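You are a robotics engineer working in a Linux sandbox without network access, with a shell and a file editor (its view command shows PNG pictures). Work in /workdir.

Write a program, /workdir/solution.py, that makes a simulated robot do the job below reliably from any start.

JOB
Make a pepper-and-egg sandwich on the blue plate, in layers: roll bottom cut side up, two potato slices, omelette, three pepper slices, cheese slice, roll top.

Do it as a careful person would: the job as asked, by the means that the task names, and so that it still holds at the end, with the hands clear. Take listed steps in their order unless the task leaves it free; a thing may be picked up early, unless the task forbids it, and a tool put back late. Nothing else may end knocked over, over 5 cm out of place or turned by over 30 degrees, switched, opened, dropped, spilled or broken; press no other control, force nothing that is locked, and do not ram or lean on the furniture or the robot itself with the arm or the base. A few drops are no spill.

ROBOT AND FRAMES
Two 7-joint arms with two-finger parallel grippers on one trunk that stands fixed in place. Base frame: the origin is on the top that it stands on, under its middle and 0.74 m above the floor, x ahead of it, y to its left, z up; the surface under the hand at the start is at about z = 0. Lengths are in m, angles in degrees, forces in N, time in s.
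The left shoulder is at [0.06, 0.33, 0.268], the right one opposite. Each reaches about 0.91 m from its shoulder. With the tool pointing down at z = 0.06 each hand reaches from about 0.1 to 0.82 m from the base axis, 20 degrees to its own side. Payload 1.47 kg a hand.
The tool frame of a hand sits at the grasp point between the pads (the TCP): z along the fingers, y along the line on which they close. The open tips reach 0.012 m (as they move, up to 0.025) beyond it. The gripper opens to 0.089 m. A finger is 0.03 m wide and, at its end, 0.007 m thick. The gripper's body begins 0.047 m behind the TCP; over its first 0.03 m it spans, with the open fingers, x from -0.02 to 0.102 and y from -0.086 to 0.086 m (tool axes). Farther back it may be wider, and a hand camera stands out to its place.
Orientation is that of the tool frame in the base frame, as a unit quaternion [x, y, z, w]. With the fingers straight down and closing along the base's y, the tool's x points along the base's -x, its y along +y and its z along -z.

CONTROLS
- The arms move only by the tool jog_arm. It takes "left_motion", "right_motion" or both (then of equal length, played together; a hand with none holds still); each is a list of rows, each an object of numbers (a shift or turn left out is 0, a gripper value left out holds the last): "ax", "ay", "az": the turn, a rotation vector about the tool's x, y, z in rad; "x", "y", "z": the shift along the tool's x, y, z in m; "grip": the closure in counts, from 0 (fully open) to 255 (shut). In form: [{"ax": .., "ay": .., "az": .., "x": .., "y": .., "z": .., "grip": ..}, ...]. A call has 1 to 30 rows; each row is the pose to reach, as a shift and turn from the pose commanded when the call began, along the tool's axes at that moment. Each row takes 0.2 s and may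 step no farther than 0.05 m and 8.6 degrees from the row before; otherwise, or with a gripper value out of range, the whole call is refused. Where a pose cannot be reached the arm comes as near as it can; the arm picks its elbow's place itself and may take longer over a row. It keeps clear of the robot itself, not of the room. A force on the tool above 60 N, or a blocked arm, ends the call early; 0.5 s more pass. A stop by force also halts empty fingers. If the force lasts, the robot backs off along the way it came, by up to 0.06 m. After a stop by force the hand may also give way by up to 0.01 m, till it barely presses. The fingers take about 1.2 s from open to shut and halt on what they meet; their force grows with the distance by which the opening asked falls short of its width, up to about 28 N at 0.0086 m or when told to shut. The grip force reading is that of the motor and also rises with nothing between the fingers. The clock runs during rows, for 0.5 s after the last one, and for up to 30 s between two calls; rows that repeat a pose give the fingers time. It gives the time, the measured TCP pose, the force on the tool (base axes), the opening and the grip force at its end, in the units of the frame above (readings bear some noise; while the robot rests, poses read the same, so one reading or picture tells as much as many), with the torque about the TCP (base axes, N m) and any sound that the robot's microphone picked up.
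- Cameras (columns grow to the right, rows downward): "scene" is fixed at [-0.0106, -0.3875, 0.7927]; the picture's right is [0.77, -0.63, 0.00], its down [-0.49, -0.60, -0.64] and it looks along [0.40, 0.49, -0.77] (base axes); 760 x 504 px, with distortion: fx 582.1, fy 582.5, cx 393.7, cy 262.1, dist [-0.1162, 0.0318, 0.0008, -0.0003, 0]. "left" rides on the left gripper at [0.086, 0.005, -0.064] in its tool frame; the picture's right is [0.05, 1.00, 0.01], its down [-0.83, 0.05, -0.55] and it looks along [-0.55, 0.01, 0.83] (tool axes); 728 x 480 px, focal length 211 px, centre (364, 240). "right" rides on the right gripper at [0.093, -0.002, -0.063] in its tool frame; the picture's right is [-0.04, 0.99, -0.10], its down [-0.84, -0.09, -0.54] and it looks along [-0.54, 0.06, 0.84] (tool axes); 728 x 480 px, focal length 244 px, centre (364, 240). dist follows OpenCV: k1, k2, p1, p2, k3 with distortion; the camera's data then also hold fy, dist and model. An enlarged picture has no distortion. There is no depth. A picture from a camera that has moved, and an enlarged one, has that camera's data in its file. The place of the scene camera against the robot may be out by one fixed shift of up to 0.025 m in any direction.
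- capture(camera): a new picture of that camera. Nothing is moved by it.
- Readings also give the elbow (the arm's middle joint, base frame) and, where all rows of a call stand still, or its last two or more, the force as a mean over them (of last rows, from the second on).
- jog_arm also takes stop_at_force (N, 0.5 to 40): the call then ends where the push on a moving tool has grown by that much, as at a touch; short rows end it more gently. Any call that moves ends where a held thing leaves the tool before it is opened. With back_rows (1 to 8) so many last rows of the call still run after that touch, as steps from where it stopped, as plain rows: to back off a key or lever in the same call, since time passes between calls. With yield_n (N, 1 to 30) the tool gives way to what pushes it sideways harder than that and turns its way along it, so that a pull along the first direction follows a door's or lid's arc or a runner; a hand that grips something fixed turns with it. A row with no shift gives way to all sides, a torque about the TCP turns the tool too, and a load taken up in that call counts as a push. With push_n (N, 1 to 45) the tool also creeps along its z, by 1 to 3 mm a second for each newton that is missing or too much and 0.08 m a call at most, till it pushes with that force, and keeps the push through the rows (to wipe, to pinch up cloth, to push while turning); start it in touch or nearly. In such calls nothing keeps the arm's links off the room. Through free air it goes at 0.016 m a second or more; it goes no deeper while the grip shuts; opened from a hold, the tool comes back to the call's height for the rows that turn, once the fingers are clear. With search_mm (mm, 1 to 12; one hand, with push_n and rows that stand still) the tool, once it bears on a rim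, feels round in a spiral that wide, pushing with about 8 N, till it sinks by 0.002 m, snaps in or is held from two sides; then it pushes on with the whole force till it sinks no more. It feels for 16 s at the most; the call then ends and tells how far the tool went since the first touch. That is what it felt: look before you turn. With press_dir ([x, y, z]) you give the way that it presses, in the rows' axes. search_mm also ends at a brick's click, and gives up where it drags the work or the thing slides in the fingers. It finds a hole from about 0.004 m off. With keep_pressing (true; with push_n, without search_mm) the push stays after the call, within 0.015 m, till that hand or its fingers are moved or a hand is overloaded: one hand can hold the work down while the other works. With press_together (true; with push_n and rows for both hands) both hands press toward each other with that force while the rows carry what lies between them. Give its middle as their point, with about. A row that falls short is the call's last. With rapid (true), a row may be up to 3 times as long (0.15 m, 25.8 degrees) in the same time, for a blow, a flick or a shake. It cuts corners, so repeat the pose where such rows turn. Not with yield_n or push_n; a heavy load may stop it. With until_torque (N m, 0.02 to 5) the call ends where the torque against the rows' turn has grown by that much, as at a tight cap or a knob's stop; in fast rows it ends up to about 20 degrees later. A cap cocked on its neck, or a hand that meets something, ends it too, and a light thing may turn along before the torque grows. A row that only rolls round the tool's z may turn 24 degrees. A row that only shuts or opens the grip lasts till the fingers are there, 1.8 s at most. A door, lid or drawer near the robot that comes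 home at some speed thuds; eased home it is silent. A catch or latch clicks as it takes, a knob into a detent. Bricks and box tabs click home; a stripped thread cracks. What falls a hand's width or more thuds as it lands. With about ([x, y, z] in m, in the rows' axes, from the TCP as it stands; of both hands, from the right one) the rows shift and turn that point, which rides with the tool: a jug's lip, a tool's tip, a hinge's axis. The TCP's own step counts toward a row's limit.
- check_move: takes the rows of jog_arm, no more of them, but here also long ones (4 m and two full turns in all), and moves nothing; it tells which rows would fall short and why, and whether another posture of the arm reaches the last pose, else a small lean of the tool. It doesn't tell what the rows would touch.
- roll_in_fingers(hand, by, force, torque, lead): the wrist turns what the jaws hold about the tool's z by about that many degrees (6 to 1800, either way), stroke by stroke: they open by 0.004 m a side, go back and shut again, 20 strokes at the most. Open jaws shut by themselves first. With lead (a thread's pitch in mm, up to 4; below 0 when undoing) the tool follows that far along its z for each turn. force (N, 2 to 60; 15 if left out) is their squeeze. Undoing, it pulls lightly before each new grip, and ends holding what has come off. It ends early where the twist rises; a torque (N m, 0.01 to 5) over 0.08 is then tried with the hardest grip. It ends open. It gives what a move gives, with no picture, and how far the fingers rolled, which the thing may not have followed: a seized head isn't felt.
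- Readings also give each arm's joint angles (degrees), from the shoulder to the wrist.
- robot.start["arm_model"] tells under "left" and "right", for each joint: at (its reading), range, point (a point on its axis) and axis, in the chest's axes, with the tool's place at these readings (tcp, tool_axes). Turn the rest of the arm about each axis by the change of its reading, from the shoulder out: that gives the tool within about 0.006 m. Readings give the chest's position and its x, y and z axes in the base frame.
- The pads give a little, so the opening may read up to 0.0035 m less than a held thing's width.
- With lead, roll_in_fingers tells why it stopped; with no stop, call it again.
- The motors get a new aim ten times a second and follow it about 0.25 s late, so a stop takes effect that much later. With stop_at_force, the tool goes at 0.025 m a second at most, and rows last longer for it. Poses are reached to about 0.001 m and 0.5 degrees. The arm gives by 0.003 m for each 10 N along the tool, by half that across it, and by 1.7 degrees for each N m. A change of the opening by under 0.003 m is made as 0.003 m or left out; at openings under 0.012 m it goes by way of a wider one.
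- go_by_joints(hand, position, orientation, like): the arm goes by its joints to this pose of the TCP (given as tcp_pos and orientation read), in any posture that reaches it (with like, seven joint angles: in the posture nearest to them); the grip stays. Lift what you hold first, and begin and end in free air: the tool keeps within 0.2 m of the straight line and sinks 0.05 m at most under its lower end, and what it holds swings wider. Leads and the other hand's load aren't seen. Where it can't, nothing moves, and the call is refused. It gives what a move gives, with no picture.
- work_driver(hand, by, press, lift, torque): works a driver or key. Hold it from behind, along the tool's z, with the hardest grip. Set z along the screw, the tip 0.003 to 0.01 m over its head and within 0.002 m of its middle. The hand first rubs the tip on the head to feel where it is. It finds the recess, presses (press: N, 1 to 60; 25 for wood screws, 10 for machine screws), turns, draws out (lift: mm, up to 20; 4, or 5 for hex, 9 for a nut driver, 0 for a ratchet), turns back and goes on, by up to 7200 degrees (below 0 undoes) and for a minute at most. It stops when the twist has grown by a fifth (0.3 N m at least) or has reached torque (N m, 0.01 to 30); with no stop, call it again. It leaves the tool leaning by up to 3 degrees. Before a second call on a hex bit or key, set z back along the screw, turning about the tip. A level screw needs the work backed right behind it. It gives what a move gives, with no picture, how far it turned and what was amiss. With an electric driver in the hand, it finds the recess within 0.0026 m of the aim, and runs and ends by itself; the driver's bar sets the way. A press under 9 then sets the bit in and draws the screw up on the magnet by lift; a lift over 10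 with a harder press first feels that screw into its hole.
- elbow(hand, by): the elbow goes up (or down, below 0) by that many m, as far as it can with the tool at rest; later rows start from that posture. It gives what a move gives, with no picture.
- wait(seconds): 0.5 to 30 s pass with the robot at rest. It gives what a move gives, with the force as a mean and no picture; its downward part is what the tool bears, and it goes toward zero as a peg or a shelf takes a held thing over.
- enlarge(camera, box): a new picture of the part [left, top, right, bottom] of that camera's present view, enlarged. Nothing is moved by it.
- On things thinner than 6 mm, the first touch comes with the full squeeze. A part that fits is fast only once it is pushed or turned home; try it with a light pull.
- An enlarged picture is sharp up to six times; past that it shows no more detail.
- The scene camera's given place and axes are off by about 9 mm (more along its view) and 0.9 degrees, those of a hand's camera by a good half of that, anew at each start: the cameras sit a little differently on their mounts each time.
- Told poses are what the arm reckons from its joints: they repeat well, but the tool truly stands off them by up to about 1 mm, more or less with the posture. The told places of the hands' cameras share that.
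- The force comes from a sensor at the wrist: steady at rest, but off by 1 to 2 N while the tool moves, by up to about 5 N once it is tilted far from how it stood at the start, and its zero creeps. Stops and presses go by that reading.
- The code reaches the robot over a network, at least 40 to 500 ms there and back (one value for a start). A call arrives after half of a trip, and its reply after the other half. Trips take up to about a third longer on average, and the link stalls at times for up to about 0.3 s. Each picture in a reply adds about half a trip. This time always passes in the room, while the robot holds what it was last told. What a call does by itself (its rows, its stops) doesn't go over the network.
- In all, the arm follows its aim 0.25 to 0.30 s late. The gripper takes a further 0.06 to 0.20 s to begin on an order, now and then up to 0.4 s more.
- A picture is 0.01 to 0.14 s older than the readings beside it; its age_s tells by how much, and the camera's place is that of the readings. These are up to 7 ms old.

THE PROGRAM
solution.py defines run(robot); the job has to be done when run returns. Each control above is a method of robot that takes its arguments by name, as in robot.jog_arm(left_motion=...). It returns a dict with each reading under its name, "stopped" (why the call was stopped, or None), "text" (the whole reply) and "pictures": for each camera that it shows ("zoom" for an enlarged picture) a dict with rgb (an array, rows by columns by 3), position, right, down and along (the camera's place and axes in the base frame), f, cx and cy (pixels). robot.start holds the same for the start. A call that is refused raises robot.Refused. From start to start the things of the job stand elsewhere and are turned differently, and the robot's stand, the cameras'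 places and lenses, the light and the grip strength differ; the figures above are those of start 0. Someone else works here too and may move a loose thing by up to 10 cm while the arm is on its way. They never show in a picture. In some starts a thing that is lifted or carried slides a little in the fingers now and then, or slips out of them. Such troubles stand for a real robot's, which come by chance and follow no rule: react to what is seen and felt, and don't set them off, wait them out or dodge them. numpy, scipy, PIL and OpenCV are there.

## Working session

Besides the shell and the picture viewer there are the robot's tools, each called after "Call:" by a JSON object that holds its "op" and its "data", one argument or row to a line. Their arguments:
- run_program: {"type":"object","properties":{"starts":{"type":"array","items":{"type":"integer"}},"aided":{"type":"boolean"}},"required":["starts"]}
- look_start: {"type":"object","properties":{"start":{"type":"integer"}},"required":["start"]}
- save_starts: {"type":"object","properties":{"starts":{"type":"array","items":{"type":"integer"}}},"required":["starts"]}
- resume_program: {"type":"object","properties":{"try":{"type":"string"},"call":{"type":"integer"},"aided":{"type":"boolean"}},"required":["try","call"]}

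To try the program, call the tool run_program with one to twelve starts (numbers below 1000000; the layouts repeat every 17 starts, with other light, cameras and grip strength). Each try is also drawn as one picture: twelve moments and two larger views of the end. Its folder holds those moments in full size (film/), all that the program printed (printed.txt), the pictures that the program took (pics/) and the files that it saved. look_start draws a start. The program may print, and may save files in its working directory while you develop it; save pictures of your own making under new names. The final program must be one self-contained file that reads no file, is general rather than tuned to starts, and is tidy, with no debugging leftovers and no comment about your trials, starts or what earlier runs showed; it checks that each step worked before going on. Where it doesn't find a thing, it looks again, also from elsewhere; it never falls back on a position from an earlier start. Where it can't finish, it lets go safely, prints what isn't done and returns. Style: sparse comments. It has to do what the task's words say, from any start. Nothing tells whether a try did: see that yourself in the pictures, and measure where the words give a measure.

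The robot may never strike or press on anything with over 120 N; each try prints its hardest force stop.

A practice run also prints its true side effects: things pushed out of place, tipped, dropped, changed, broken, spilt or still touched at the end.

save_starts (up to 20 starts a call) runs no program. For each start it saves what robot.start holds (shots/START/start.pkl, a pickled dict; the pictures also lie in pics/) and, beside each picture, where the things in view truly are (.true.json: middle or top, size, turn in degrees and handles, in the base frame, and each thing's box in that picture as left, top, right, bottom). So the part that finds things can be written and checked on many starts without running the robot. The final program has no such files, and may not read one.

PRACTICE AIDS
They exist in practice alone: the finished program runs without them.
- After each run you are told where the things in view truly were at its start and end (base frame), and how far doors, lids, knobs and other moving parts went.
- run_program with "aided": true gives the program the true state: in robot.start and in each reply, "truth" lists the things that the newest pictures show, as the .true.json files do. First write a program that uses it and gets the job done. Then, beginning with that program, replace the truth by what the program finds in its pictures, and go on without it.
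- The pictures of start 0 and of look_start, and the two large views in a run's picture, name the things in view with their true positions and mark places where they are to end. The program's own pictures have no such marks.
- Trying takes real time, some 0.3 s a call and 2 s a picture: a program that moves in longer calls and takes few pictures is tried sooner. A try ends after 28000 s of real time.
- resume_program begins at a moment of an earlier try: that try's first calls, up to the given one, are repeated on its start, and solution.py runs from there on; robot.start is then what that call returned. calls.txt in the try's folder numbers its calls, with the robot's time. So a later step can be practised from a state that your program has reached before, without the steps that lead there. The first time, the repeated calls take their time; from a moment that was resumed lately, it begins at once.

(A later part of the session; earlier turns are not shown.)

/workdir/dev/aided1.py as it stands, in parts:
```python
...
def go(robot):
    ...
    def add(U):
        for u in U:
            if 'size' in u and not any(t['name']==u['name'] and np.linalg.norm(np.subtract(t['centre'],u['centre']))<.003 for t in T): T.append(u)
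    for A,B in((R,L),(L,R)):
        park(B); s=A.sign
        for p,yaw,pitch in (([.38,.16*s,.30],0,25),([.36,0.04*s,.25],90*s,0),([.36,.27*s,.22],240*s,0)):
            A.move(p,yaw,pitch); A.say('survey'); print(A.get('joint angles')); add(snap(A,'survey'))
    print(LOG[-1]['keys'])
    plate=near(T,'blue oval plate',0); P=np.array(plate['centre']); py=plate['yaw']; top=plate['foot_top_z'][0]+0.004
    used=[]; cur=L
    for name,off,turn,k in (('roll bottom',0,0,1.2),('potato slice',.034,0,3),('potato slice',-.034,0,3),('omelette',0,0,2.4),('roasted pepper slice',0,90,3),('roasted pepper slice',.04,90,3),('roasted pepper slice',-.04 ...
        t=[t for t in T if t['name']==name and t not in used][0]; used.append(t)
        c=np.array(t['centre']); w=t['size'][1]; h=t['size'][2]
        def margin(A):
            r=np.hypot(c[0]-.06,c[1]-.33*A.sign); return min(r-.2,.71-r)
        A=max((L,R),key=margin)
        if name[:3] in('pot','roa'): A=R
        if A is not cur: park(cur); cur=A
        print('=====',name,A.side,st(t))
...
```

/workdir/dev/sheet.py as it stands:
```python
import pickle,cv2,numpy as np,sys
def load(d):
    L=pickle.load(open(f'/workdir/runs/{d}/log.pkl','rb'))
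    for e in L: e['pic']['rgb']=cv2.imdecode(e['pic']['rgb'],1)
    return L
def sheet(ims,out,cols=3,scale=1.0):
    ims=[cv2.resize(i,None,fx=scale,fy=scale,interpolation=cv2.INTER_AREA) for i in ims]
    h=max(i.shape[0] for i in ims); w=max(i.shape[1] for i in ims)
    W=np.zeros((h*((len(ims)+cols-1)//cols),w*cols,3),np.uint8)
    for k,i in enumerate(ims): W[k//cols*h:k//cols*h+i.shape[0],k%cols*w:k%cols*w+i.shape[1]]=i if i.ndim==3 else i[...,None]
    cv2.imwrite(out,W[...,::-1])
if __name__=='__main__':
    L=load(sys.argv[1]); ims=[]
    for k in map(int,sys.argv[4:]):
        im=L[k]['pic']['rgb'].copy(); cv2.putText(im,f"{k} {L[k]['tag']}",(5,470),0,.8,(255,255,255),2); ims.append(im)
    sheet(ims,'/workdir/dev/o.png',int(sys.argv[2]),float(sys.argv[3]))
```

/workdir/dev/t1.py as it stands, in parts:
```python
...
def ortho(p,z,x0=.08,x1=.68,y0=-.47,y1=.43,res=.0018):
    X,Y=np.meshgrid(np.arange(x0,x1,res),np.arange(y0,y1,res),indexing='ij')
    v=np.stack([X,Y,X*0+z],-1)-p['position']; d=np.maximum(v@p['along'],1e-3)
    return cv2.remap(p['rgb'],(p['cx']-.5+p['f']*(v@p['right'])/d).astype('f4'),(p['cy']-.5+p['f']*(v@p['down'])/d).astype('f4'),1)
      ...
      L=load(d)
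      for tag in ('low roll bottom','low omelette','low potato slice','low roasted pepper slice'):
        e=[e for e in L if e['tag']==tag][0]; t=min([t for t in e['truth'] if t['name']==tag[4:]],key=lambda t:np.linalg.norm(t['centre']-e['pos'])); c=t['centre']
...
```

View /workdir/dev/o.png

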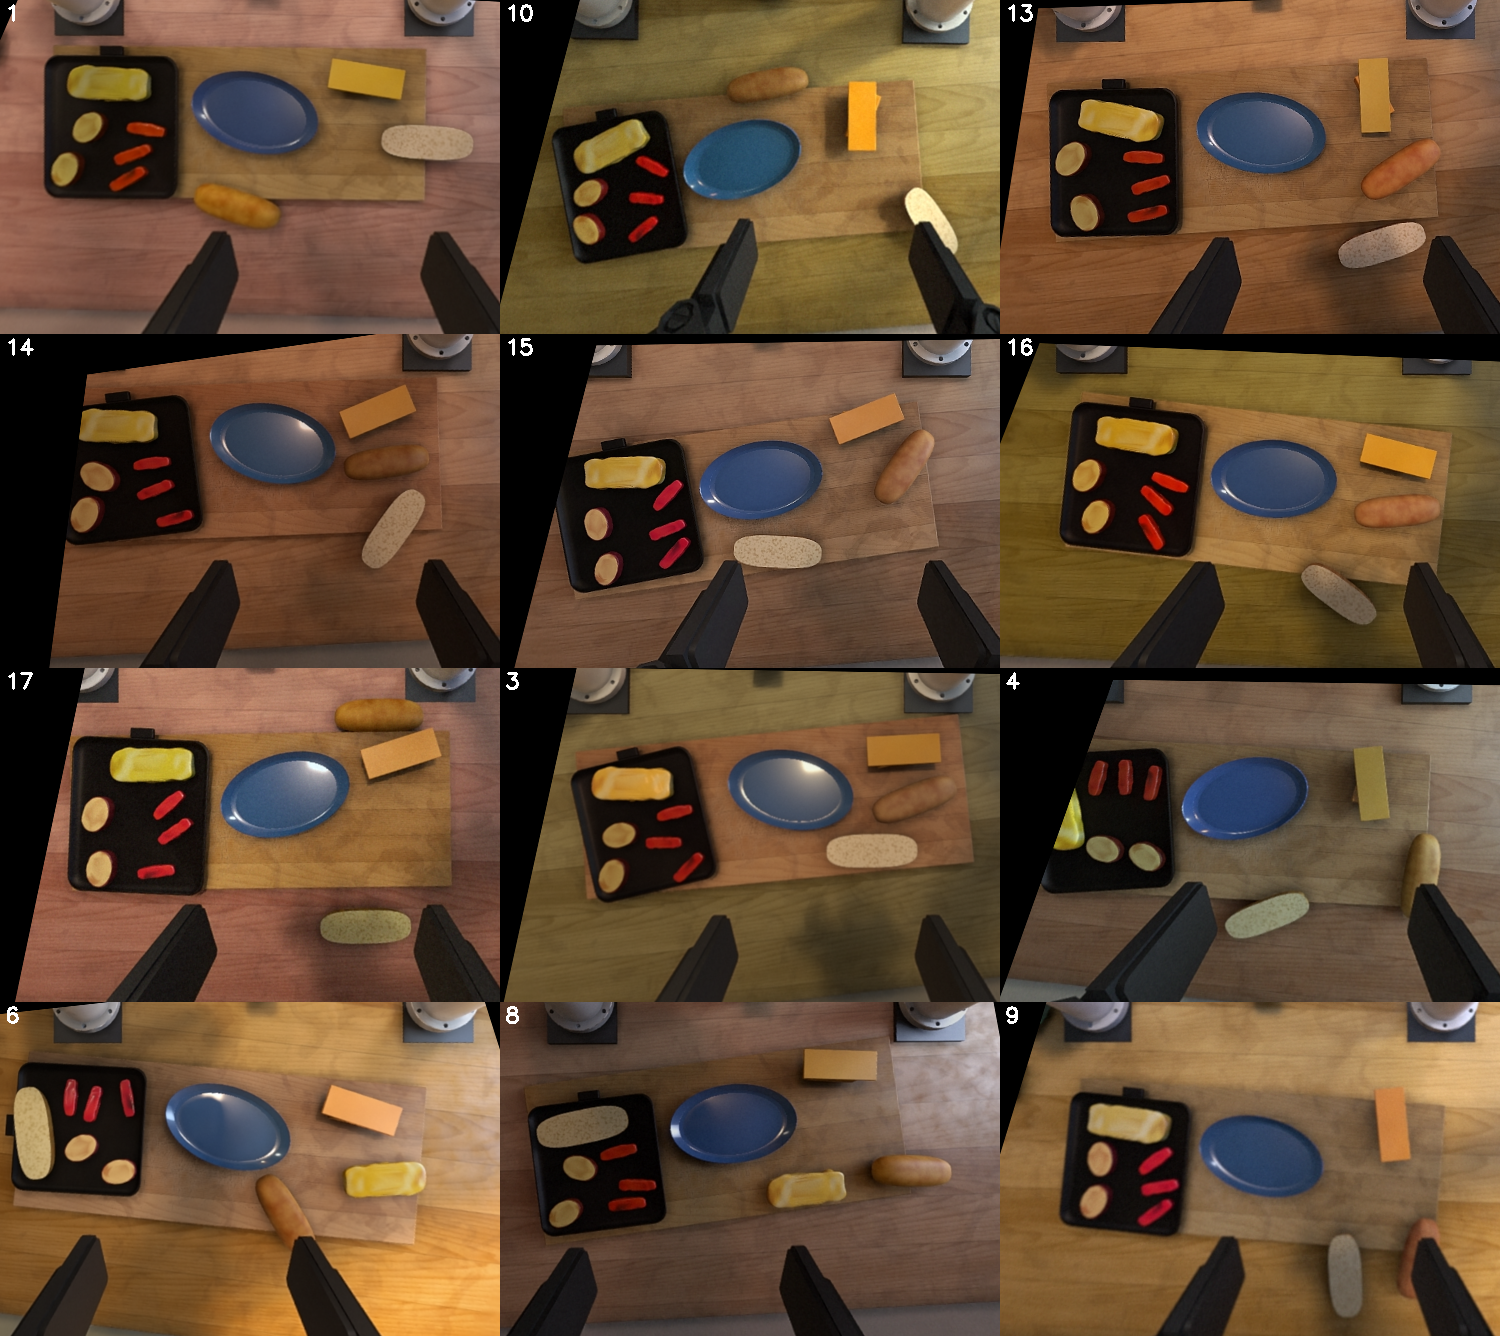

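View /workdir/dev/o2.png

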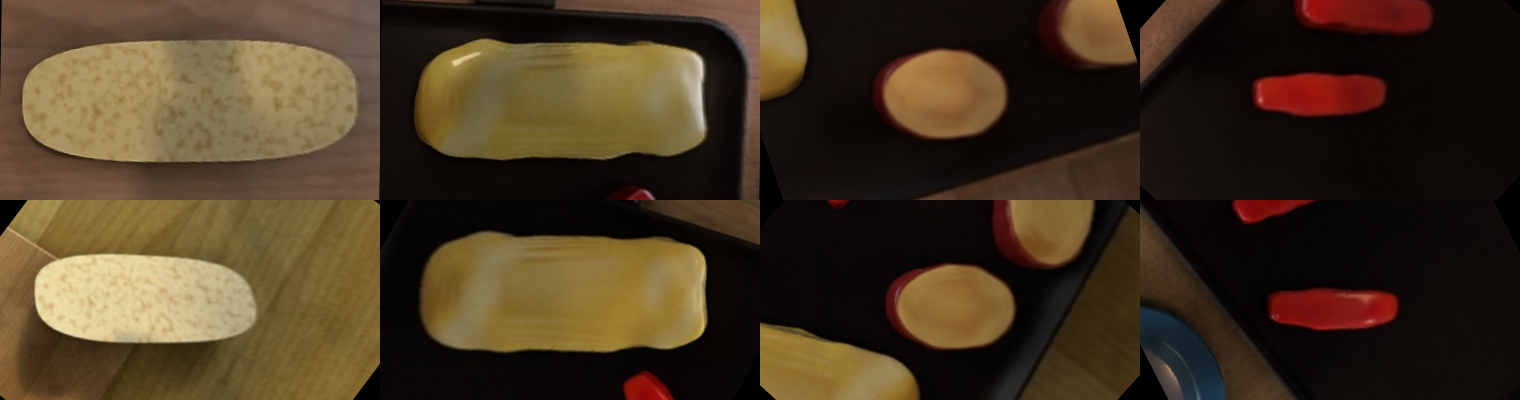

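```bash
cd /workdir && cat > dev/p1_vision.py <<'E'
"""Builds a pepper-and-egg sandwich on the blue plate, guided by the hand cameras and by touch."""
from dataclasses import dataclass, replace

import cv2
import numpy as np
from scipy import fft, ndimage
from scipy.spatial.transform import Rotation

MM = 0.001
UP = np.array([0.0, 0.0, 1.0])
DOWNWARD = np.diag([-1.0, 1.0, -1.0])
OPEN = 0.0887


def turn(degrees, axis="z"):
    return Rotation.from_euler(axis, degrees, degrees=True).as_matrix()


def spin(vector):
    return Rotation.from_rotvec(vector).as_matrix()


def wrap(degrees, period=180):
    return (degrees + period / 2) % period - period / 2


def tip_reach(opening):
    """How far the finger tips stand beyond the TCP; they swing on 55 mm links."""
    return np.sqrt(0.055 ** 2 - (opening / 2 - 0.009) ** 2) - 0.0297


# ---------------------------------------------------------------- things

@dataclass(frozen=True)
class Kind:
    name: str
    size: tuple        # usual length, width and height
    squareness: float  # exponent of the outline, a superellipse
    rings: tuple       # (share of the height, share of the outline) of the part that shows as an edge
    tint: tuple        # usual redness and yellowness, with their spreads


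DOME = tuple((h, (1 - h ** 2.4) ** (1 / 2.4)) for h in (0, 0.25, 0.45, 0.62, 0.76, 0.87, 0.95, 0.99))
TOP, SLAB = ((1, 1),), ((0, 1), (1, 1))
BOTTOM = Kind("roll bottom", (0.160, 0.058, 0.017), 3.0, TOP, (0.17, 0.40, 0.10, 0.15))
POTATO = Kind("potato slice", (0.061, 0.043, 0.011), 2.0, ((1, 0.97),), (0.3, 0.6, 0.12, 0.2))
OMELETTE = Kind("omelette", (0.142, 0.057, 0.015), 5.0, ((0.1, 1), (0.7, 1), (1, 0.9)), (0.2, 0.9, 0.12, 0.25))
PEPPER = Kind("pepper slice", (0.064, 0.019, 0.009), 4.0, ((0.1, 1), (0.8, 1)), (1.3, 0.7, 0.3, 0.35))
CHEESE = Kind("cheese slice", (0.125, 0.050, 0.005), 40.0, TOP, (0.35, 0.9, 0.15, 0.3))
LID = Kind("roll top", (0.160, 0.058, 0.027), 3.0, DOME, (0.5, 0.75, 0.13, 0.2))
PLATE = Kind("blue plate", (0.228, 0.139, 0.017), 2.0, TOP, (-0.3, -0.4, 0.2, 0.2))
GRIDDLE = Kind("griddle", (0.255, 0.235, 0.013), 14.0, TOP, (0.05, 0.05, 0.15, 0.15))


@dataclass(eq=False)
class Thing:
    kind: Kind
    pos: np.ndarray
    rot: np.ndarray
    size: np.ndarray

    @property
    def yaw(self):
        return np.degrees(np.arctan2(self.rot[1, 0], self.rot[0, 0]))

    @property
    def tilt(self):
        return np.degrees(np.arccos(min(self.rot[2, 2], 1.0)))

    @property
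    def top(self):
        return self.pos[2] + self.size[2] / 2

    @property
    def foot(self):
        return self.pos[2] - self.size[2] / 2

    def ring(self):
        angle = np.linspace(0, 2 * np.pi, 48, endpoint=False)
        circle = np.c_[np.cos(angle), np.sin(angle)]
        return circle / np.linalg.norm(circle, self.kind.squareness, axis=1, keepdims=True) * self.size[:2] / 2

    def corners(self, rings=None):
        ring = self.ring()
        return np.vstack([np.c_[ring * share, np.full(len(ring), (height - 0.5) * self.size[2])]
                          for height, share in rings or self.kind.rings])

    def to_base(self, points):
        return points @ self.rot.T + self.pos


def lying(kind, pos, yaw, size=None):
    return Thing(kind, np.array(pos, float), turn(yaw), np.array(kind.size if size is None else size))


# ---------------------------------------------------------------- seeing

@dataclass(eq=False)
class Mount:
    """Place and axes of a hand's camera in its tool frame."""
    pos: np.ndarray
    rot: np.ndarray


class View:
    """A picture from a hand's camera, as log brightness, redness and yellowness."""

    def __init__(self, picture, mount, tool_pos, tool_rot, opening):
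        self.mount, self.tool_pos, self.tool_rot = mount, tool_pos, tool_rot
        self.f, self.centre = picture["f"], np.array([picture["cx"], picture["cy"]]) - 0.5
        red, green, blue = cv2.split(np.log(cv2.GaussianBlur(picture["rgb"].astype(np.float32), (0, 0), 0.7) + 20))
        self.colour = cv2.merge([(red + green + blue) / 3, red - green, (red + green) / 2 - blue])
        self.contrast = self.colour * np.float32([0.7, 1.5, 1.0])
        self.free = np.zeros(red.shape, np.uint8)
        self.free[3:-3, 3:-3] = 1
        tip, inner = tip_reach(opening), opening / 2
        for side in (-1, 1):
            for ys, zs in (((inner - 0.002, inner + 0.014), (tip - 0.045, tip + 0.002)),
                           ((inner - 0.005, inner + 0.04), (-0.065, tip - 0.04)),
                           ((0, 0.07), (-0.08, -0.055))):
                box = np.array([[x, side * y, z] for x in (-0.018, 0.018) for y in ys for z in zs])
                self.blank(self.free, box @ tool_rot.T + tool_pos)

    @property
    def pos(self):
        return self.tool_pos + self.tool_rot @ self.mount.pos

    @property
    def rot(self):
        return self.tool_rot @ self.mount.rot

    def project(self, points):
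        local = (points - self.pos) @ self.rot
        return np.clip(self.centre + self.f * local[..., :2] / np.maximum(local[..., 2:], MM), -4000, 4000)

    def blank(self, mask, points):
        hull = cv2.convexHull(self.project(points).round().astype(np.int32))
        cv2.fillConvexPoly(mask, hull, 0)
        cv2.polylines(mask, [hull], True, 0, 3)

    def without(self, things):
        """The same view, ignoring what these things cover."""
        view = copy(self)
        view.free = self.free.copy()
        for thing in things:
            self.blank(view.free, thing.to_base(thing.corners(DOME if thing.kind is LID else SLAB)))
        return view


def sample(image, pixels):
    flat = pixels.astype(np.float32).reshape(len(pixels), -1, 2)
    return cv2.remap(image, flat, None, cv2.INTER_LINEAR, borderMode=cv2.BORDER_REPLICATE).reshape(
        pixels.shape[:-1] + image.shape[2:])


OUTLINE_POINTS = 72


def outline(thing, view):
    """Points on the visible outline: in the thing's frame, in the picture, and their outward normals."""
    corners = thing.corners()
    hull = cv2.convexHull(view.project(thing.to_base(corners)).astype(np.float32), returnPoints=False)[:, 0]
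    loop = corners[np.r_[hull, hull[0]]]
    run = np.r_[0, np.cumsum(np.linalg.norm(np.diff(loop, axis=0) / np.sqrt(thing.size[[0, 1, 1]]), axis=1))]
    at = (np.arange(OUTLINE_POINTS) + 0.5) / OUTLINE_POINTS * run[-1]
    points = np.column_stack([np.interp(at, run, column) for column in loop.T])
    along = np.diff(view.project(thing.to_base(loop)), axis=0)[np.searchsorted(run, at) - 1]
    normals = along[:, ::-1] * [1, -1] / (np.linalg.norm(along, axis=1, keepdims=True) + 1e-9)
    pixels = view.project(thing.to_base(points))
    seen = sample(view.free, pixels) > 0
    return points[seen], pixels[seen], normals[seen]


def edge_strength(view, pixels, normals, offsets):
    """Colour change across the outline, for each point and each offset along its normal."""
    across = pixels[:, None] + offsets[:, None] * normals[:, None]
    along = (normals[:, ::-1] * [1, -1])[:, None]
    profile = sum(sample(view.contrast, across + k * along) for k in (-1.5, 0, 1.5)) / 3
    step = offsets[1] - offsets[0]
    return np.linalg.norm(ndimage.gaussian_filter1d(profile, 0.7 / step, axis=1, order=1), axis=2) / step


def edge_equations(thing, view, search):
    """Weighted linear equations that draw the outline to the nearest strong edges."""
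    points, pixels, normals = outline(thing, view)
    if len(points) < 8:
        return np.zeros((0, 8)), np.zeros((0, 6)), np.zeros(0), np.zeros(0)
    local = (thing.to_base(points) - view.pos) @ view.rot
    depth = local[:, 2:]
    slope = view.f / depth * np.c_[normals, -np.sum(normals * local[:, :2] / depth, axis=1)]
    scale = np.linalg.norm(slope, axis=1)
    spread = np.clip(search * scale, 1.2, 16)
    offsets = np.arange(-np.ceil(2.5 * spread.max()) - 2, np.ceil(2.5 * spread.max()) + 2.1, 1 / 3)
    strength = edge_strength(view, pixels, normals, offsets)
    peaks = np.where(strength >= ndimage.maximum_filter1d(strength, 5, axis=1), strength, 0)
    best = np.argmax(np.sqrt(peaks) * np.exp(-0.5 * (offsets / spread[:, None]) ** 2), axis=1)
    found = peaks[np.arange(len(best)), best]
    noise = np.hypot(0.5, scale * 0.6 * MM)[:, None]
    own = slope @ view.rot.T @ thing.rot
    by_thing = np.c_[own, np.cross(points, own), own[:, :2] * points[:, :2]]
    by_mount = np.c_[-slope, np.cross(slope, local)]
    return by_thing / noise, by_mount / noise, offsets[best] / noise[:, 0], 0.25 * found ** 2 / (found ** 2 + 0.02 ** 2)


def slack(shift=(15, 15, 8), tilt=(0.3, 0.3), yaw=15, size=0.04):
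    """How far a fit may stray from its first guess, in mm, degrees and shares of the size."""
    return np.r_[np.array(shift) * MM, np.radians([*tilt, yaw]), size, size]


MOUNT_SLACK = np.r_[[4 * MM] * 3, [np.radians(0.5)] * 3]


def fit(things, views, slacks, searches=(5, 3, 2, 1.5, 1, 1), mounts=()):
    """Moves the things, and the given camera mounts, till their outlines lie on edges in all views."""
    sigma = np.concatenate([*slacks, *[MOUNT_SLACK] * len(mounts)])
    moved = np.zeros(len(sigma))
    first = {part: 8 * i for i, part in enumerate(things)}
    first.update({mount: 8 * len(things) + 6 * i for i, mount in enumerate(mounts)})
    for search in searches:
        blocks = []
        for thing in things:
            for view in views:
                by_thing, by_mount, gap, weight = edge_equations(thing, view, search * MM)
                block = np.zeros((len(gap), len(sigma)))
                block[:, first[thing]:first[thing] + 8] = by_thing
                if view.mount in first:
                    block[:, first[view.mount]:first[view.mount] + 6] = by_mount
                blocks.append((block * sigma, gap, weight))
        matrix, gap, weight = map(np.concatenate, zip(*blocks))
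        step = np.zeros(len(sigma))
        for tolerance in (3 * search, 1.5 * search, max(search / 2, 1.2), max(search / 3, 1.2)):
            weighted = matrix.T * weight / (1 + ((gap - matrix @ step) / tolerance) ** 2)
            step = np.linalg.solve(weighted @ matrix + np.eye(len(sigma)), weighted @ gap - moved)
        moved += step
        for part, start in first.items():
            change = (step * sigma)[start:start + 8]
            part.pos = part.pos + part.rot @ change[:3]
            part.rot = part.rot @ spin(change[3:6])
            if isinstance(part, Thing):
                part.size = part.size * np.r_[1 + change[6:], 1]
E
sed -i 's/^from dataclasses import dataclass, replace/from copy import copy\nfrom dataclasses import dataclass, replace/' dev/p1_vision.py
cat > dev/common.py <<'E'
import sys,glob,os,time
sys.path.insert(0,'/workdir/dev')
from sheet import *
for f in sorted(glob.glob('/workdir/dev/p[12]_*.py')): exec(compile(open(f).read(),f,'exec'))
np.set_printoptions(precision=1,suppress=True,linewidth=200)
NAMES={'roll bottom':BOTTOM,'potato slice':POTATO,'omelette':OMELETTE,'roasted pepper slice':PEPPER,'cheese slice':CHEESE,'roll top':LID,'blue oval plate':PLATE,'black griddle':GRIDDLE}
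def views_of(L):
    M={};V=[]
    for e in L:
        p=e['pic']; R=Rotation.from_quat(e['quat']).as_matrix(); C=np.c_[p['right'],p['down'],p['along']]
        if e['side'] not in M: M[e['side']]=Mount(R.T@(p['position']-e['pos']),R.T@C); M[e['side']+'0']=replace(M[e['side']])
        m0=M[e['side']+'0']; R=C@m0.rot.T; pos=p['position']-R@m0.pos
        v=View(p,M[e['side']],pos,R,e['w']); v.rgb=p['rgb']; v.e=e; V.append(v)
    return V,M
def truths(L):
    out=[]
    for e in L:
        for t in e['truth']:
            if t['name'] in NAMES and not any(o.kind is NAMES[t['name']] and np.linalg.norm(o.pos-t['centre'])<.004 for o in out):
                o=lying(NAMES[t['name']],t['centre'],t['yaw'],t['size']); o.ttilt=t['tilt']; out.append(o)
    return out
def draw(v,things,k=1):
    im=cv2.resize(v.rgb,None,fx=k,fy=k,interpolation=cv2.INTER_CUBIC); m=cv2.resize(v.free,None,fx=k,fy=k)
    im[m==0]=im[m==0]//2+np.uint8([0,0,70])
    for t in things:
        for p in outline(t,v)[1]: cv2.circle(im,tuple(int(round((x+.5)*k-.5)) for x in p),1,(0,255,0),-1)
    return im
E
cat > dev/t2.py <<'E'
from common import *
E={};C={}
for d in sorted(glob.glob('/workdir/runs/006*')):
    L=load(os.path.basename(d))
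    if len(L)<8: continue
    V,M=views_of(L); T=[t for t in truths(L) if t.kind is not GRIDDLE]
    F=[lying(t.kind,t.pos,t.yaw) for t in T]; t0=time.time()
    sl=[slack(tilt=(10,6)) if t.kind in(BOTTOM,LID,OMELETTE) else slack() for t in F]
    P=[f for f in F if f.kind is PLATE]
    fit(P,V,[slack()],(10,8,5,3,2,1,1),[M['left'],M['right']])
    a=[(M[s].pos-M[s+'0'].pos)*1000 for s in('left','right')]
    fit(F,V,sl,(5,3,2,1.5,1,1),[M['left'],M['right']])
    print(d[14:],*a,*[(M[s].pos-M[s+'0'].pos)*1000 for s in('left','right')],[round(np.degrees(Rotation.from_matrix(M[s].rot.T@M[s+'0'].rot).magnitude()).item(),2) for s in('left','right')],round(time.time()-t0,1))
    for f,t in zip(F,T):
        E.setdefault(t.kind.name,[]).append(np.r_[(f.pos-t.pos)*1000,wrap(f.yaw-t.yaw),f.tilt-t.ttilt,(f.size-t.size)[:2]*1000])
        for v in V:
            px=v.project(f.to_base(f.corners(((.9,.3),(.9,.5),(.9,.7)))))
            if sample(v.free,px).min(): C.setdefault(t.kind.name,[]).append(np.median(sample(v.colour,px),axis=0))
    if d.endswith('start3'): sheet([draw(v,F) for v in V[4:]],'o.png',2)
for k,e in E.items(): print(k.ljust(14),np.mean(e,0),np.std(e,0),np.abs(e).max(0))
np.set_printoptions(precision=2)
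for k,e in C.items(): print(k.ljust(14),np.mean(e,0),np.std(e,0),np.min(e,0),np.max(e,0))
E
cd dev && python3 t2.py
```

```text
006_start1 [-4.3  2.2  2.6] [ 6.  -0.2 -4.4] [-4.4  2.8  3. ] [ 5.9 -0.6 -4.6] [0.38, 0.14] 0.4
006_start10 [  4.4  -2.1 -15.2] [-0.2  2.2  3.4] [  5.6  -2.1 -17.3] [0.6 2.4 1.6] [0.76, 0.74] 0.4
006_start13 [-1.7 -3.6  4.9] [ 4.2  5.7 -6.4] [-1.  -3.6  4.9] [ 4.3  5.9 -6.3] [0.56, 0.32] 0.4
006_start14 [-6.7 -2.   1.3] [1.6 3.1 1.8] [-7.3 -2.1  2.9] [2.  2.8 3.7] [0.61, 0.48] 0.4
006_start15 [ 2.3 -3.2 -2.3] [ 0.7 -0.4  1.5] [ 2.8 -2.6 -2.1] [ 1.6 -0.   2.7] [0.36, 0.55] 0.4
006_start16 [-1.   4.3 -1. ] [ 0.6 -0.2 -1.1] [ 0.6  4.3 -1.5] [ 0.8 -0.2 -0.6] [0.21, 0.75] 0.4
006_start17 [-8.3  2.6  7.6] [-4.  -0.9  1.5] [-6.9  3.3  9. ] [-4.8 -0.6  2.7] [0.08, 0.24] 0.4
006_start3 [1.3 0.  3.2] [0.3 1.9 7.2] [2.2 0.4 4. ] [0.7 1.7 6.9] [0.81, 0.66] 0.4
006_start4 [-9.7  4.4  1.5] [-1.3 -1.9  1.6] [-9.5  4.3  1.9] [-0.1 -2.2  3. ] [0.38, 0.63] 0.4
006_start9 [ 2.1 -2.4 -4. ] [-0.2  5.1  1.5] [ 2.1 -2.8 -3.2] [0.3 5.2 0.3] [0.35, 0.47] 0.4
roll bottom    [ 0.3  0.4 -1.3 -0.1 -0.5  0.5  1.2] [0.8 0.9 1.8 0.6 2.8 1.  0.9] [2.1 2.5 6.1 1.8 8.7 3.2 3.4]
potato slice   [ 0.1  0.3 -1.1 -1.2  0.2  1.   1. ] [0.9 0.9 1.5 1.  0.1 0.8 0.5] [2.5 2.5 3.  3.1 0.5 2.1 1.8]
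omelette       [ 0.   0.2  1.6 -0.   2.1 -1.8  0. ] [0.9 1.2 1.6 0.3 1.3 1.7 0.5] [1.8 1.6 4.3 0.5 4.2 5.7 0.8]
pepper slice   [-0.3  0.6  1.7 -0.   0.1  1.7  2.5] [0.9 0.9 1.4 0.5 0.1 0.8 0.6] [2.1 3.1 4.3 1.3 0.2 3.1 3.5]
cheese slice   [-0.1 -0.2 -1.  -0.   0.1  0.7  0.8] [0.7 0.7 1.4 0.5 0.1 0.8 0.7] [1.2 1.2 2.7 1.  0.3 2.1 2.1]
roll top       [-0.4 -0.1  0.1  0.2  0.2 -1.2 -0.5] [0.4 0.6 1.1 0.4 1.6 0.7 0.5] [1.3 1.  2.  0.9 3.2 2.2 1.6]
blue plate     [ 0.3 -0.1 -3.9  0.3  0.4 -0.4  0.8] [0.6 0.6 1.4 0.3 0.2 0.8 0.3] [1.4 1.6 5.3 0.9 0.7 1.7 1.4]
roll bottom    [5.   0.16 0.3 ] [0.2  0.05 0.07] [ 4.64 -0.02  0.16] [5.46 0.25 0.48]
potato slice   [4.8  0.24 0.58] [0.18 0.07 0.13] [ 4.42 -0.04  0.01] [5.52 0.34 0.89]
omelette       [4.91 0.21 0.8 ] [0.15 0.08 0.21] [ 4.63 -0.05  0.  ] [5.55 0.37 1.21]
pepper slice   [4.21 1.25 0.76] [0.17 0.2  0.31] [3.82 0.64 0.28] [4.93 1.6  1.58]
cheese slice   [4.97 0.31 0.73] [0.14 0.09 0.31] [4.73 0.06 0.08] [5.41 0.45 1.55]
roll top       [4.67 0.37 0.61] [0.14 0.08 0.21] [4.39 0.12 0.25] [4.92 0.52 1.21]
blue plate     [ 4.55 -0.2  -0.34] [0.14 0.11 0.11] [ 4.3  -0.51 -0.59] [4.98 0.06 0.04]
```

View /workdir/dev/o.png

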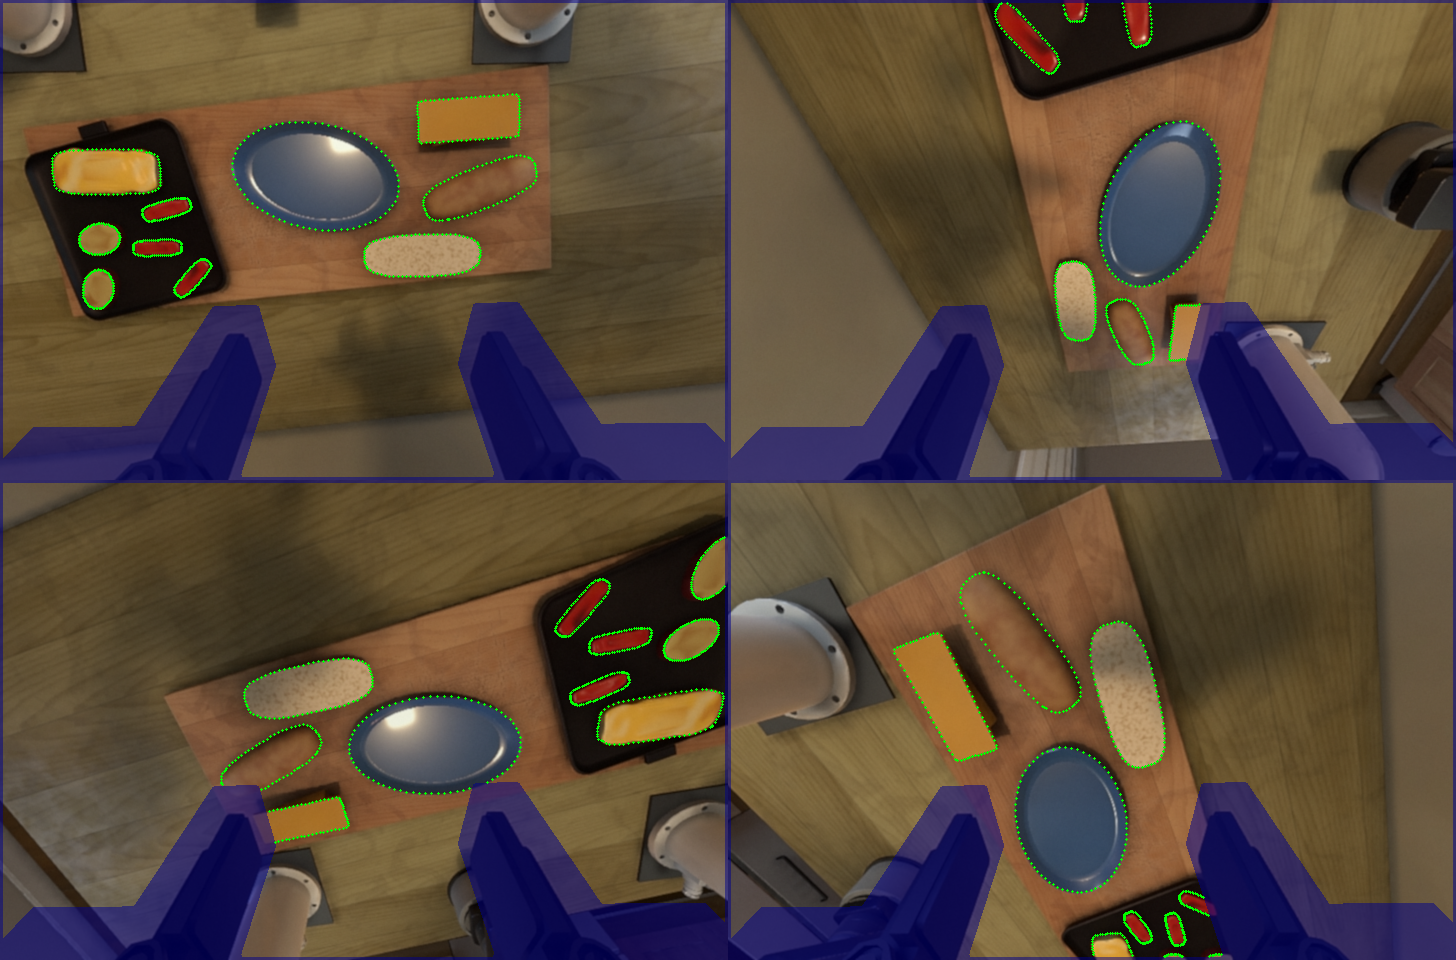

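```bash
cd /workdir/dev && python3 - <<'E'
s=open('p1_vision.py').read()
s=s.replace('''        red, green, blue = cv2.split(np.log(cv2.GaussianBlur(picture["rgb"].astype(np.float32), (0, 0), 0.7) + 20))
        self.colour = cv2.merge([(red + green + blue) / 3, red - green, (red + green) / 2 - blue])
        self.contrast = self.colour * np.float32([0.7, 1.5, 1.0])
        self.free = np.zeros(red.shape, np.uint8)
''','''        self.rgb = cv2.GaussianBlur(picture["rgb"].astype(np.float32), (0, 0), 0.7) + 20
        self.free = np.zeros(self.rgb.shape[:2], np.uint8)
''')
s=s.replace('''A picture from a hand's camera, as log brightness, redness and yellowness.''','''A picture from a hand's camera, with a mask of what the gripper leaves free.''')
s=s.replace('''    profile = sum(sample(view.contrast, across + k * along) for k in (-1.5, 0, 1.5)) / 3
    step = offsets[1] - offsets[0]
    return np.linalg.norm(ndimage.gaussian_filter1d(profile, 0.7 / step, axis=1, order=1), axis=2) / step
''','''    profile = sum(sample(view.rgb, across + k * along) for k in (-1.5, 0, 1.5))
    step = offsets[1] - offsets[0]
    change = ndimage.gaussian_filter1d(profile, 0.7 / step, axis=1, order=1, mode="nearest") / step
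    level = ndimage.uniform_filter1d(profile, int(16 / step) | 1, axis=1, mode="nearest")
    return np.linalg.norm(change / level @ CONTRAST, axis=2)
''')
s=s.replace('''OUTLINE_POINTS = 72
''','''OUTLINE_POINTS = 72
OPPONENTS = np.float32([[1 / 3, 1 / 3, 1 / 3], [1, -1, 0], [0.5, 0.5, -1]]).T  # brightness, redness, yellowness
CONTRAST = OPPONENTS * np.float32([0.7, 1.5, 1.0])
''')
s=s.replace("MOUNT_SLACK = np.r_[[4 * MM] * 3,","MOUNT_SLACK = np.r_[4 * MM, 4 * MM, 7 * MM,")
s=s.replace("2.0, TOP, (-0.3, -0.4, 0.2, 0.2))","2.0, ((0.75, 1), (0.87, 1)), (-0.22, -0.36, 0.15, 0.15))")
s=s.replace("(0.17, 0.40, 0.10, 0.15)","(0.15, 0.32, 0.08, 0.12)").replace("(0.3, 0.6, 0.12, 0.2)","(0.24, 0.58, 0.10, 0.17)").replace("(0.2, 0.9, 0.12, 0.25)","(0.2, 0.85, 0.11, 0.25)").replace("(1.3, 0.7, 0.3, 0.35)","(1.25, 0.75, 0.25, 0.35)").replace("(0.35, 0.9, 0.15, 0.3)","(0.32, 0.85, 0.12, 0.35)").replace("(0.5, 0.75, 0.13, 0.2)","(0.39, 0.65, 0.11, 0.22)")
s=s.replace("((inner - 0.002, inner + 0.014), (tip - 0.045, tip + 0.002))","((inner - 0.001, inner + 0.011), (tip - 0.045, tip + 0.001))").replace("(-0.018, 0.018)","(-0.016, 0.016)")
s+='''

def support(thing, views):
    """The share of the visible outline that lies on an edge, and how much of the outline is visible."""
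    scores = []
    offsets = np.arange(-8, 8.1, 0.5)
    for view in views:
        points, pixels, normals = outline(thing, view)
        if len(points) >= 8:
            strength = edge_strength(view, pixels, normals, offsets)
            near = np.abs(offsets) <= 0.7 + 1.2 * MM * view.f / ((thing.to_base(points) - view.pos) @ view.rot[:, 2:])
            peak = np.max(strength * near * (strength >= ndimage.maximum_filter1d(strength, 5, axis=1)), axis=1)
            scores.extend(peak ** 2 / (peak ** 2 + (2 * np.median(strength, axis=1)) ** 2 + 0.012 ** 2))
    return np.sum(scores) / max(len(scores), 0.4 * OUTLINE_POINTS), len(scores) / OUTLINE_POINTS


def tint_error(kind, rgb):
    tint = (np.log(rgb) @ OPPONENTS)[..., 1:]
    return np.sum(((tint - kind.tint[:2]) / kind.tint[2:]) ** 2, axis=-1)


def belief(thing, views):
    """About 1 where outline, colour and size all agree with the pictures; under 0.5 where they don't."""
    errors = []
    for view in views:
        pixels = view.project(thing.to_base(thing.corners(((0.9, 0.35), (0.9, 0.6), (0.9, 0.8)))))
        pixels = pixels[sample(view.free, pixels) > 0]
        if len(pixels) >= 12:
            errors.append(tint_error(thing.kind, np.median(sample(view.rgb, pixels), axis=0)))
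    if not errors:
        return 0.0
    misfit = np.abs(np.log(thing.size[:2] / thing.kind.size[:2])).max()
    return support(thing, views)[0] - 0.015 * np.percentile(errors, 30) - 3 * max(misfit - 0.1, 0)


class Plan:
    """The edges and colours that some views show, as seen from above on a level plane."""

    CELL = 2 * MM

    def __init__(self, views, height, area):
        self.height = height
        self.xs, self.ys = np.arange(*area[0], self.CELL), np.arange(*area[1], self.CELL)
        grid = np.stack(np.meshgrid(self.xs, self.ys, height, indexing="ij"), -1)[:, :, 0].astype(np.float32)
        edges, rgb, total = 0, 1e-3, 1e-5
        for view in views:
            pixels = view.project(grid)
            image = sample(view.rgb, pixels)
            steep = (view.pos[2] - height) / np.linalg.norm(grid - view.pos, axis=2)
            weight = cv2.erode(sample(view.free, pixels), np.ones((3, 3))) * steep ** 4
            dx, dy = np.gradient(cv2.GaussianBlur(np.log(image) @ CONTRAST, (0, 0), 0.7), axis=(0, 1))
            power = np.sum(dx ** 2 + dy ** 2, axis=2)
            edges = edges + weight * np.sum((dx + 1j * dy) ** 2, axis=2) / (power + 0.025 ** 2)
            rgb, total = rgb + weight[..., None] * image, total + weight
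        self.edges, self.rgb = edges / total, rgb / total[..., None]

    def guesses(self, kind, count):
        """The likeliest poses for a kind, by matching its outline and colour at every turn."""
        half = int(0.6 * np.hypot(*kind.size[:2]) / self.CELL) + 3
        shape = [fft.next_fast_len(n + 2 * half) for n in self.edges.shape]
        edges = fft.fft2(self.edges.astype(np.complex64), shape)
        colour = fft.fft2(np.exp(-tint_error(kind, self.rgb) / 8).astype(np.float32), shape)
        steps = np.arange(half, -half - 1, -1) * self.CELL
        yaws = np.arange(0, 180, 5 if kind.size[0] > 0.1 else 10)
        scores = []
        for yaw in yaws:
            own = (steps[:, None] + 1j * steps) * np.exp(-1j * np.radians(yaw))
            level = np.linalg.norm([2 * own.real / kind.size[0], 2 * own.imag / kind.size[1]], kind.squareness, axis=0)
            dx, dy = np.gradient(level)
            slope = np.hypot(dx, dy) + 1e-9
            band = np.exp(-0.5 * ((level - 1) / slope) ** 2) / np.sqrt(slope)
            match = edges * fft.fft2((band / band.sum() * ((dx - 1j * dy) / slope) ** 2).astype(np.complex64), shape)
            match += colour * fft.fft2(((level < 1) * 0.25 / np.sum(level < 1)).astype(np.float32), shape)
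            scores.append(fft.ifft2(match).real[half:half + len(self.xs), half:half + len(self.ys)])
        best, turned = np.max(scores, axis=0), np.argmax(scores, axis=0)
        peaks = sorted(np.argwhere(best == ndimage.maximum_filter(best, 11)), key=lambda p: -best[tuple(p)])
        z = self.height - (outline_share(kind) - 0.5) * kind.size[2]
        return [lying(kind, [self.xs[i], self.ys[j], z], yaws[turned[i, j]]) for i, j in peaks[:count]]


def outline_share(kind):
    return 0.35 if kind is LID else np.mean([height for height, _ in kind.rings])


def free_slack(kind):
    return slack(tilt=(10, 6)) if kind in (BOTTOM, LID) else slack(size=0.08 if kind is GRIDDLE else 0.04)


def search(kind, views, foot, area, count=4):
    """Candidates for a kind that lies about at that height in the area, as (belief, thing), best first."""
    plan = Plan(views, foot + outline_share(kind) * kind.size[2], area)
    found = []
    for thing in plan.guesses(kind, count):
        fit([thing], views, [free_slack(kind)], (7, 7, 5, 3, 2, 1.5, 1))
        found.append((belief(thing, views), thing))
    return sorted(found, key=lambda pair: -pair[0])
'''
open('p1_vision.py','w').write(s)
s=open('common.py').read().replace("v.rgb=p['rgb']","v.raw=p['rgb']").replace("cv2.resize(v.rgb","cv2.resize(v.raw"); open('common.py','w').write(s)
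E
cat > t3.py <<'E'
from common import *
AREA=((.09,.67),(-.5,.45)); E={}
rng=np.random.default_rng(0)
for d in sorted(sum([glob.glob('/workdir/runs/'+a) for a in sys.argv[1:]],[])):
    L=[e for e in load(os.path.basename(d)) if e['tag']=='survey']
    if len(L)<6: continue
    V,M=views_of(L); T=truths(L); t0=time.time(); MS=[M['left'],M['right']]
    b,P=search(PLATE,V[:1],.006,AREA,2)[0]; P=lying(PLATE,[*P.pos[:2],.015],P.yaw)
    fit([P],V,[slack((20,20,15))],(15,15,10,8,5,3,2,1,1),MS)
    out=f'{d[14:]} plate {b:.2f} {min(support(P,[v])[0] for v in V):.2f}'; F=[P]
    for k,n,up in((GRIDDLE,1,0),(BOTTOM,1,-.003),(LID,1,-.003),(OMELETTE,1,.002),(CHEESE,1,.024),(POTATO,2,.004),(PEPPER,3,.004)):
        c=search(k,V,P.foot+up,AREA,n+4)
        good=[];bad=[]
        for b,t in c:
            ok=any(u.kind is k and np.linalg.norm(u.pos-t.pos)<(.02 if k is GRIDDLE else .008) for u in T)
            if ok and not any(np.linalg.norm(t.pos-g.pos)<.02 for _,g in good): good.append((b,t))
            elif not ok: bad.append(b)
        F+=[t for _,t in good if k is not GRIDDLE]
        out+=f' | {k.name[:6]} '+(f'{good[-1][0]:.2f}' if len(good)==n else 'MISS')+f'/{max(bad+[0]):.2f}'
        if k is GRIDDLE and good: out+=str((good[0][1].size[:2]*1000).round())+f'{(good[0][1].foot-P.foot)*1000:.0f}'
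    fit(F,V,[free_slack(f.kind) for f in F],(3,2,1.5,1,1),MS)
    print(out,round(time.time()-t0,1))
    for f in F:
        t=min([u for u in T if u.kind is f.kind],key=lambda u:np.linalg.norm(u.pos-f.pos))
        E.setdefault(t.kind.name,[]).append(np.r_[(f.pos-t.pos)*1000,wrap(f.yaw-t.yaw),f.tilt-t.ttilt,(f.size-t.size)[:2]*1000])
for k,e in E.items(): print(k.ljust(14),np.mean(e,0),np.std(e,0),np.abs(e).max(0))
E
python3 t3.py '006*' '004*'
```

```text
004_start0 plate 0.85 0.48 | griddl 0.63/0.43[256. 237.]-2 | roll b 0.92/0.54 | roll t 0.77/0.72 | omelet 0.72/0.72 | cheese 0.86/0.57 | potato 0.83/0.56 | pepper 0.63/0.24 3.6
004_start10 plate 0.91 0.82 | griddl 0.72/0.34[262. 216.]0 | roll b 0.92/0.51 | roll t 0.75/0.54 | omelet 0.80/0.56 | cheese 0.82/0.44 | potato 0.73/0.56 | pepper 0.72/0.18 3.7
004_start9 plate 0.92 0.75 | griddl MISS/0.47 | roll b 0.90/0.63 | roll t 0.70/0.58 | omelet 0.76/0.50 | cheese 0.83/0.58 | potato 0.85/0.55 | pepper 0.55/0.28 3.6
006_start1 plate 0.90 0.83 | griddl 0.69/0.40[256. 238.]-2 | roll b 0.85/0.40 | roll t 0.81/0.76 | omelet 0.68/0.59 | cheese 0.83/0.60 | potato 0.84/0.55 | pepper 0.54/0.26 4.5
006_start10 plate 0.91 0.89 | griddl 0.70/0.33[263. 216.]1 | roll b 0.93/0.51 | roll t 0.76/0.51 | omelet 0.71/0.56 | cheese 0.84/0.42 | potato 0.73/0.53 | pepper 0.69/0.15 4.6
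006_start13 plate 0.94 0.83 | griddl 0.74/0.44[259. 223.]-0 | roll b 0.97/0.60 | roll t 0.80/0.80 | omelet 0.77/0.66 | cheese 0.87/0.63 | potato 0.88/0.54 | pepper 0.76/0.38 4.8
006_start14 plate 0.89 0.75 | griddl 0.68/0.43[248. 246.]-2 | roll b 0.94/0.53 | roll t 0.79/0.71 | omelet 0.72/0.62 | cheese 0.89/0.61 | potato 0.86/0.51 | pepper 0.74/0.30 4.7
006_start15 plate 0.91 0.88 | griddl 0.73/0.43[250. 246.]-0 | roll b 0.96/0.59 | roll t 0.77/0.87 | omelet 0.79/0.71 | cheese 0.92/0.64 | potato 0.87/0.56 | pepper 0.69/0.32 4.7
006_start16 plate 0.90 0.79 | griddl 0.69/0.48[263. 242.]-2 | roll b 0.94/0.54 | roll t 0.76/0.78 | omelet 0.70/0.58 | cheese 0.82/0.60 | potato 0.86/0.54 | pepper 0.40/0.30 4.5
006_start17 plate 0.87 0.76 | griddl 0.59/0.40[257. 238.]-3 | roll b 0.89/0.48 | roll t 0.77/0.75 | omelet 0.65/0.68 | cheese 0.87/0.54 | potato 0.86/0.59 | pepper 0.65/0.22 4.7
006_start3 plate 0.92 0.77 | griddl 0.62/0.36[246. 223.]-1 | roll b 0.95/0.51 | roll t 0.66/0.87 | omelet 0.69/0.70 | cheese 0.85/0.60 | potato 0.84/0.56 | pepper 0.65/0.43 4.8
006_start4 plate 0.93 0.87 | griddl 0.76/0.44[250. 236.]-0 | roll b 0.93/0.65 | roll t 0.69/0.68 | omelet 0.74/0.53 | cheese 0.86/0.48 | potato 0.88/0.39 | pepper 0.68/0.16 4.8
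006_start9 plate 0.92 0.84 | griddl 0.69/0.45[248. 222.]-2 | roll b 0.93/0.56 | roll t 0.68/0.68 | omelet 0.73/0.61 | cheese 0.87/0.55 | potato 0.85/0.53 | pepper 0.50/0.32 4.6
blue plate     [ 0.   0.2 -0.7  0.2  0.4 -0.8  1. ] [0.6 0.4 1.  0.3 0.2 0.7 0.3] [1.1 0.6 2.1 0.8 0.8 2.  1.5]
roll bottom    [ 0.2  0.3 -0.7  0.1  0.1  0.   0.8] [0.5 0.5 0.8 0.2 0.6 0.4 0.6] [1.3 1.2 1.9 0.4 0.9 1.1 1.7]
roll top       [-0.4 -0.1  0.1  0.3  0.1 -1.1 -0.2] [0.4 0.6 1.  0.3 1.5 0.6 0.3] [1.3 0.9 1.9 0.8 2.6 1.9 1.1]
omelette       [-0.2  0.1  1.7  0.2  0.3 -2.7 -1.8] [0.8 1.1 1.2 0.3 0.1 1.2 0.9] [1.6 1.6 4.  0.7 0.5 5.  3.2]
cheese slice   [-0.2 -0.1 -0.7  0.1  0.2  0.3  0.2] [0.6 0.7 1.2 0.3 0.1 0.5 0.5] [1.2 1.7 2.6 0.5 0.4 1.1 1.1]
potato slice   [ 0.1  0.  -0.9 -0.9  0.2 -0.1  0.1] [0.8 0.9 1.3 0.7 0.1 0.6 0.4] [2.7 2.3 2.8 2.7 0.7 1.6 0.7]
pepper slice   [ 0.2 -0.2  1.5 -0.2  0.2 -1.5  1.1] [1.2 1.  1.5 0.7 0.1 1.9 1.8] [3.8 2.9 4.9 1.9 0.4 6.  4.2]
```

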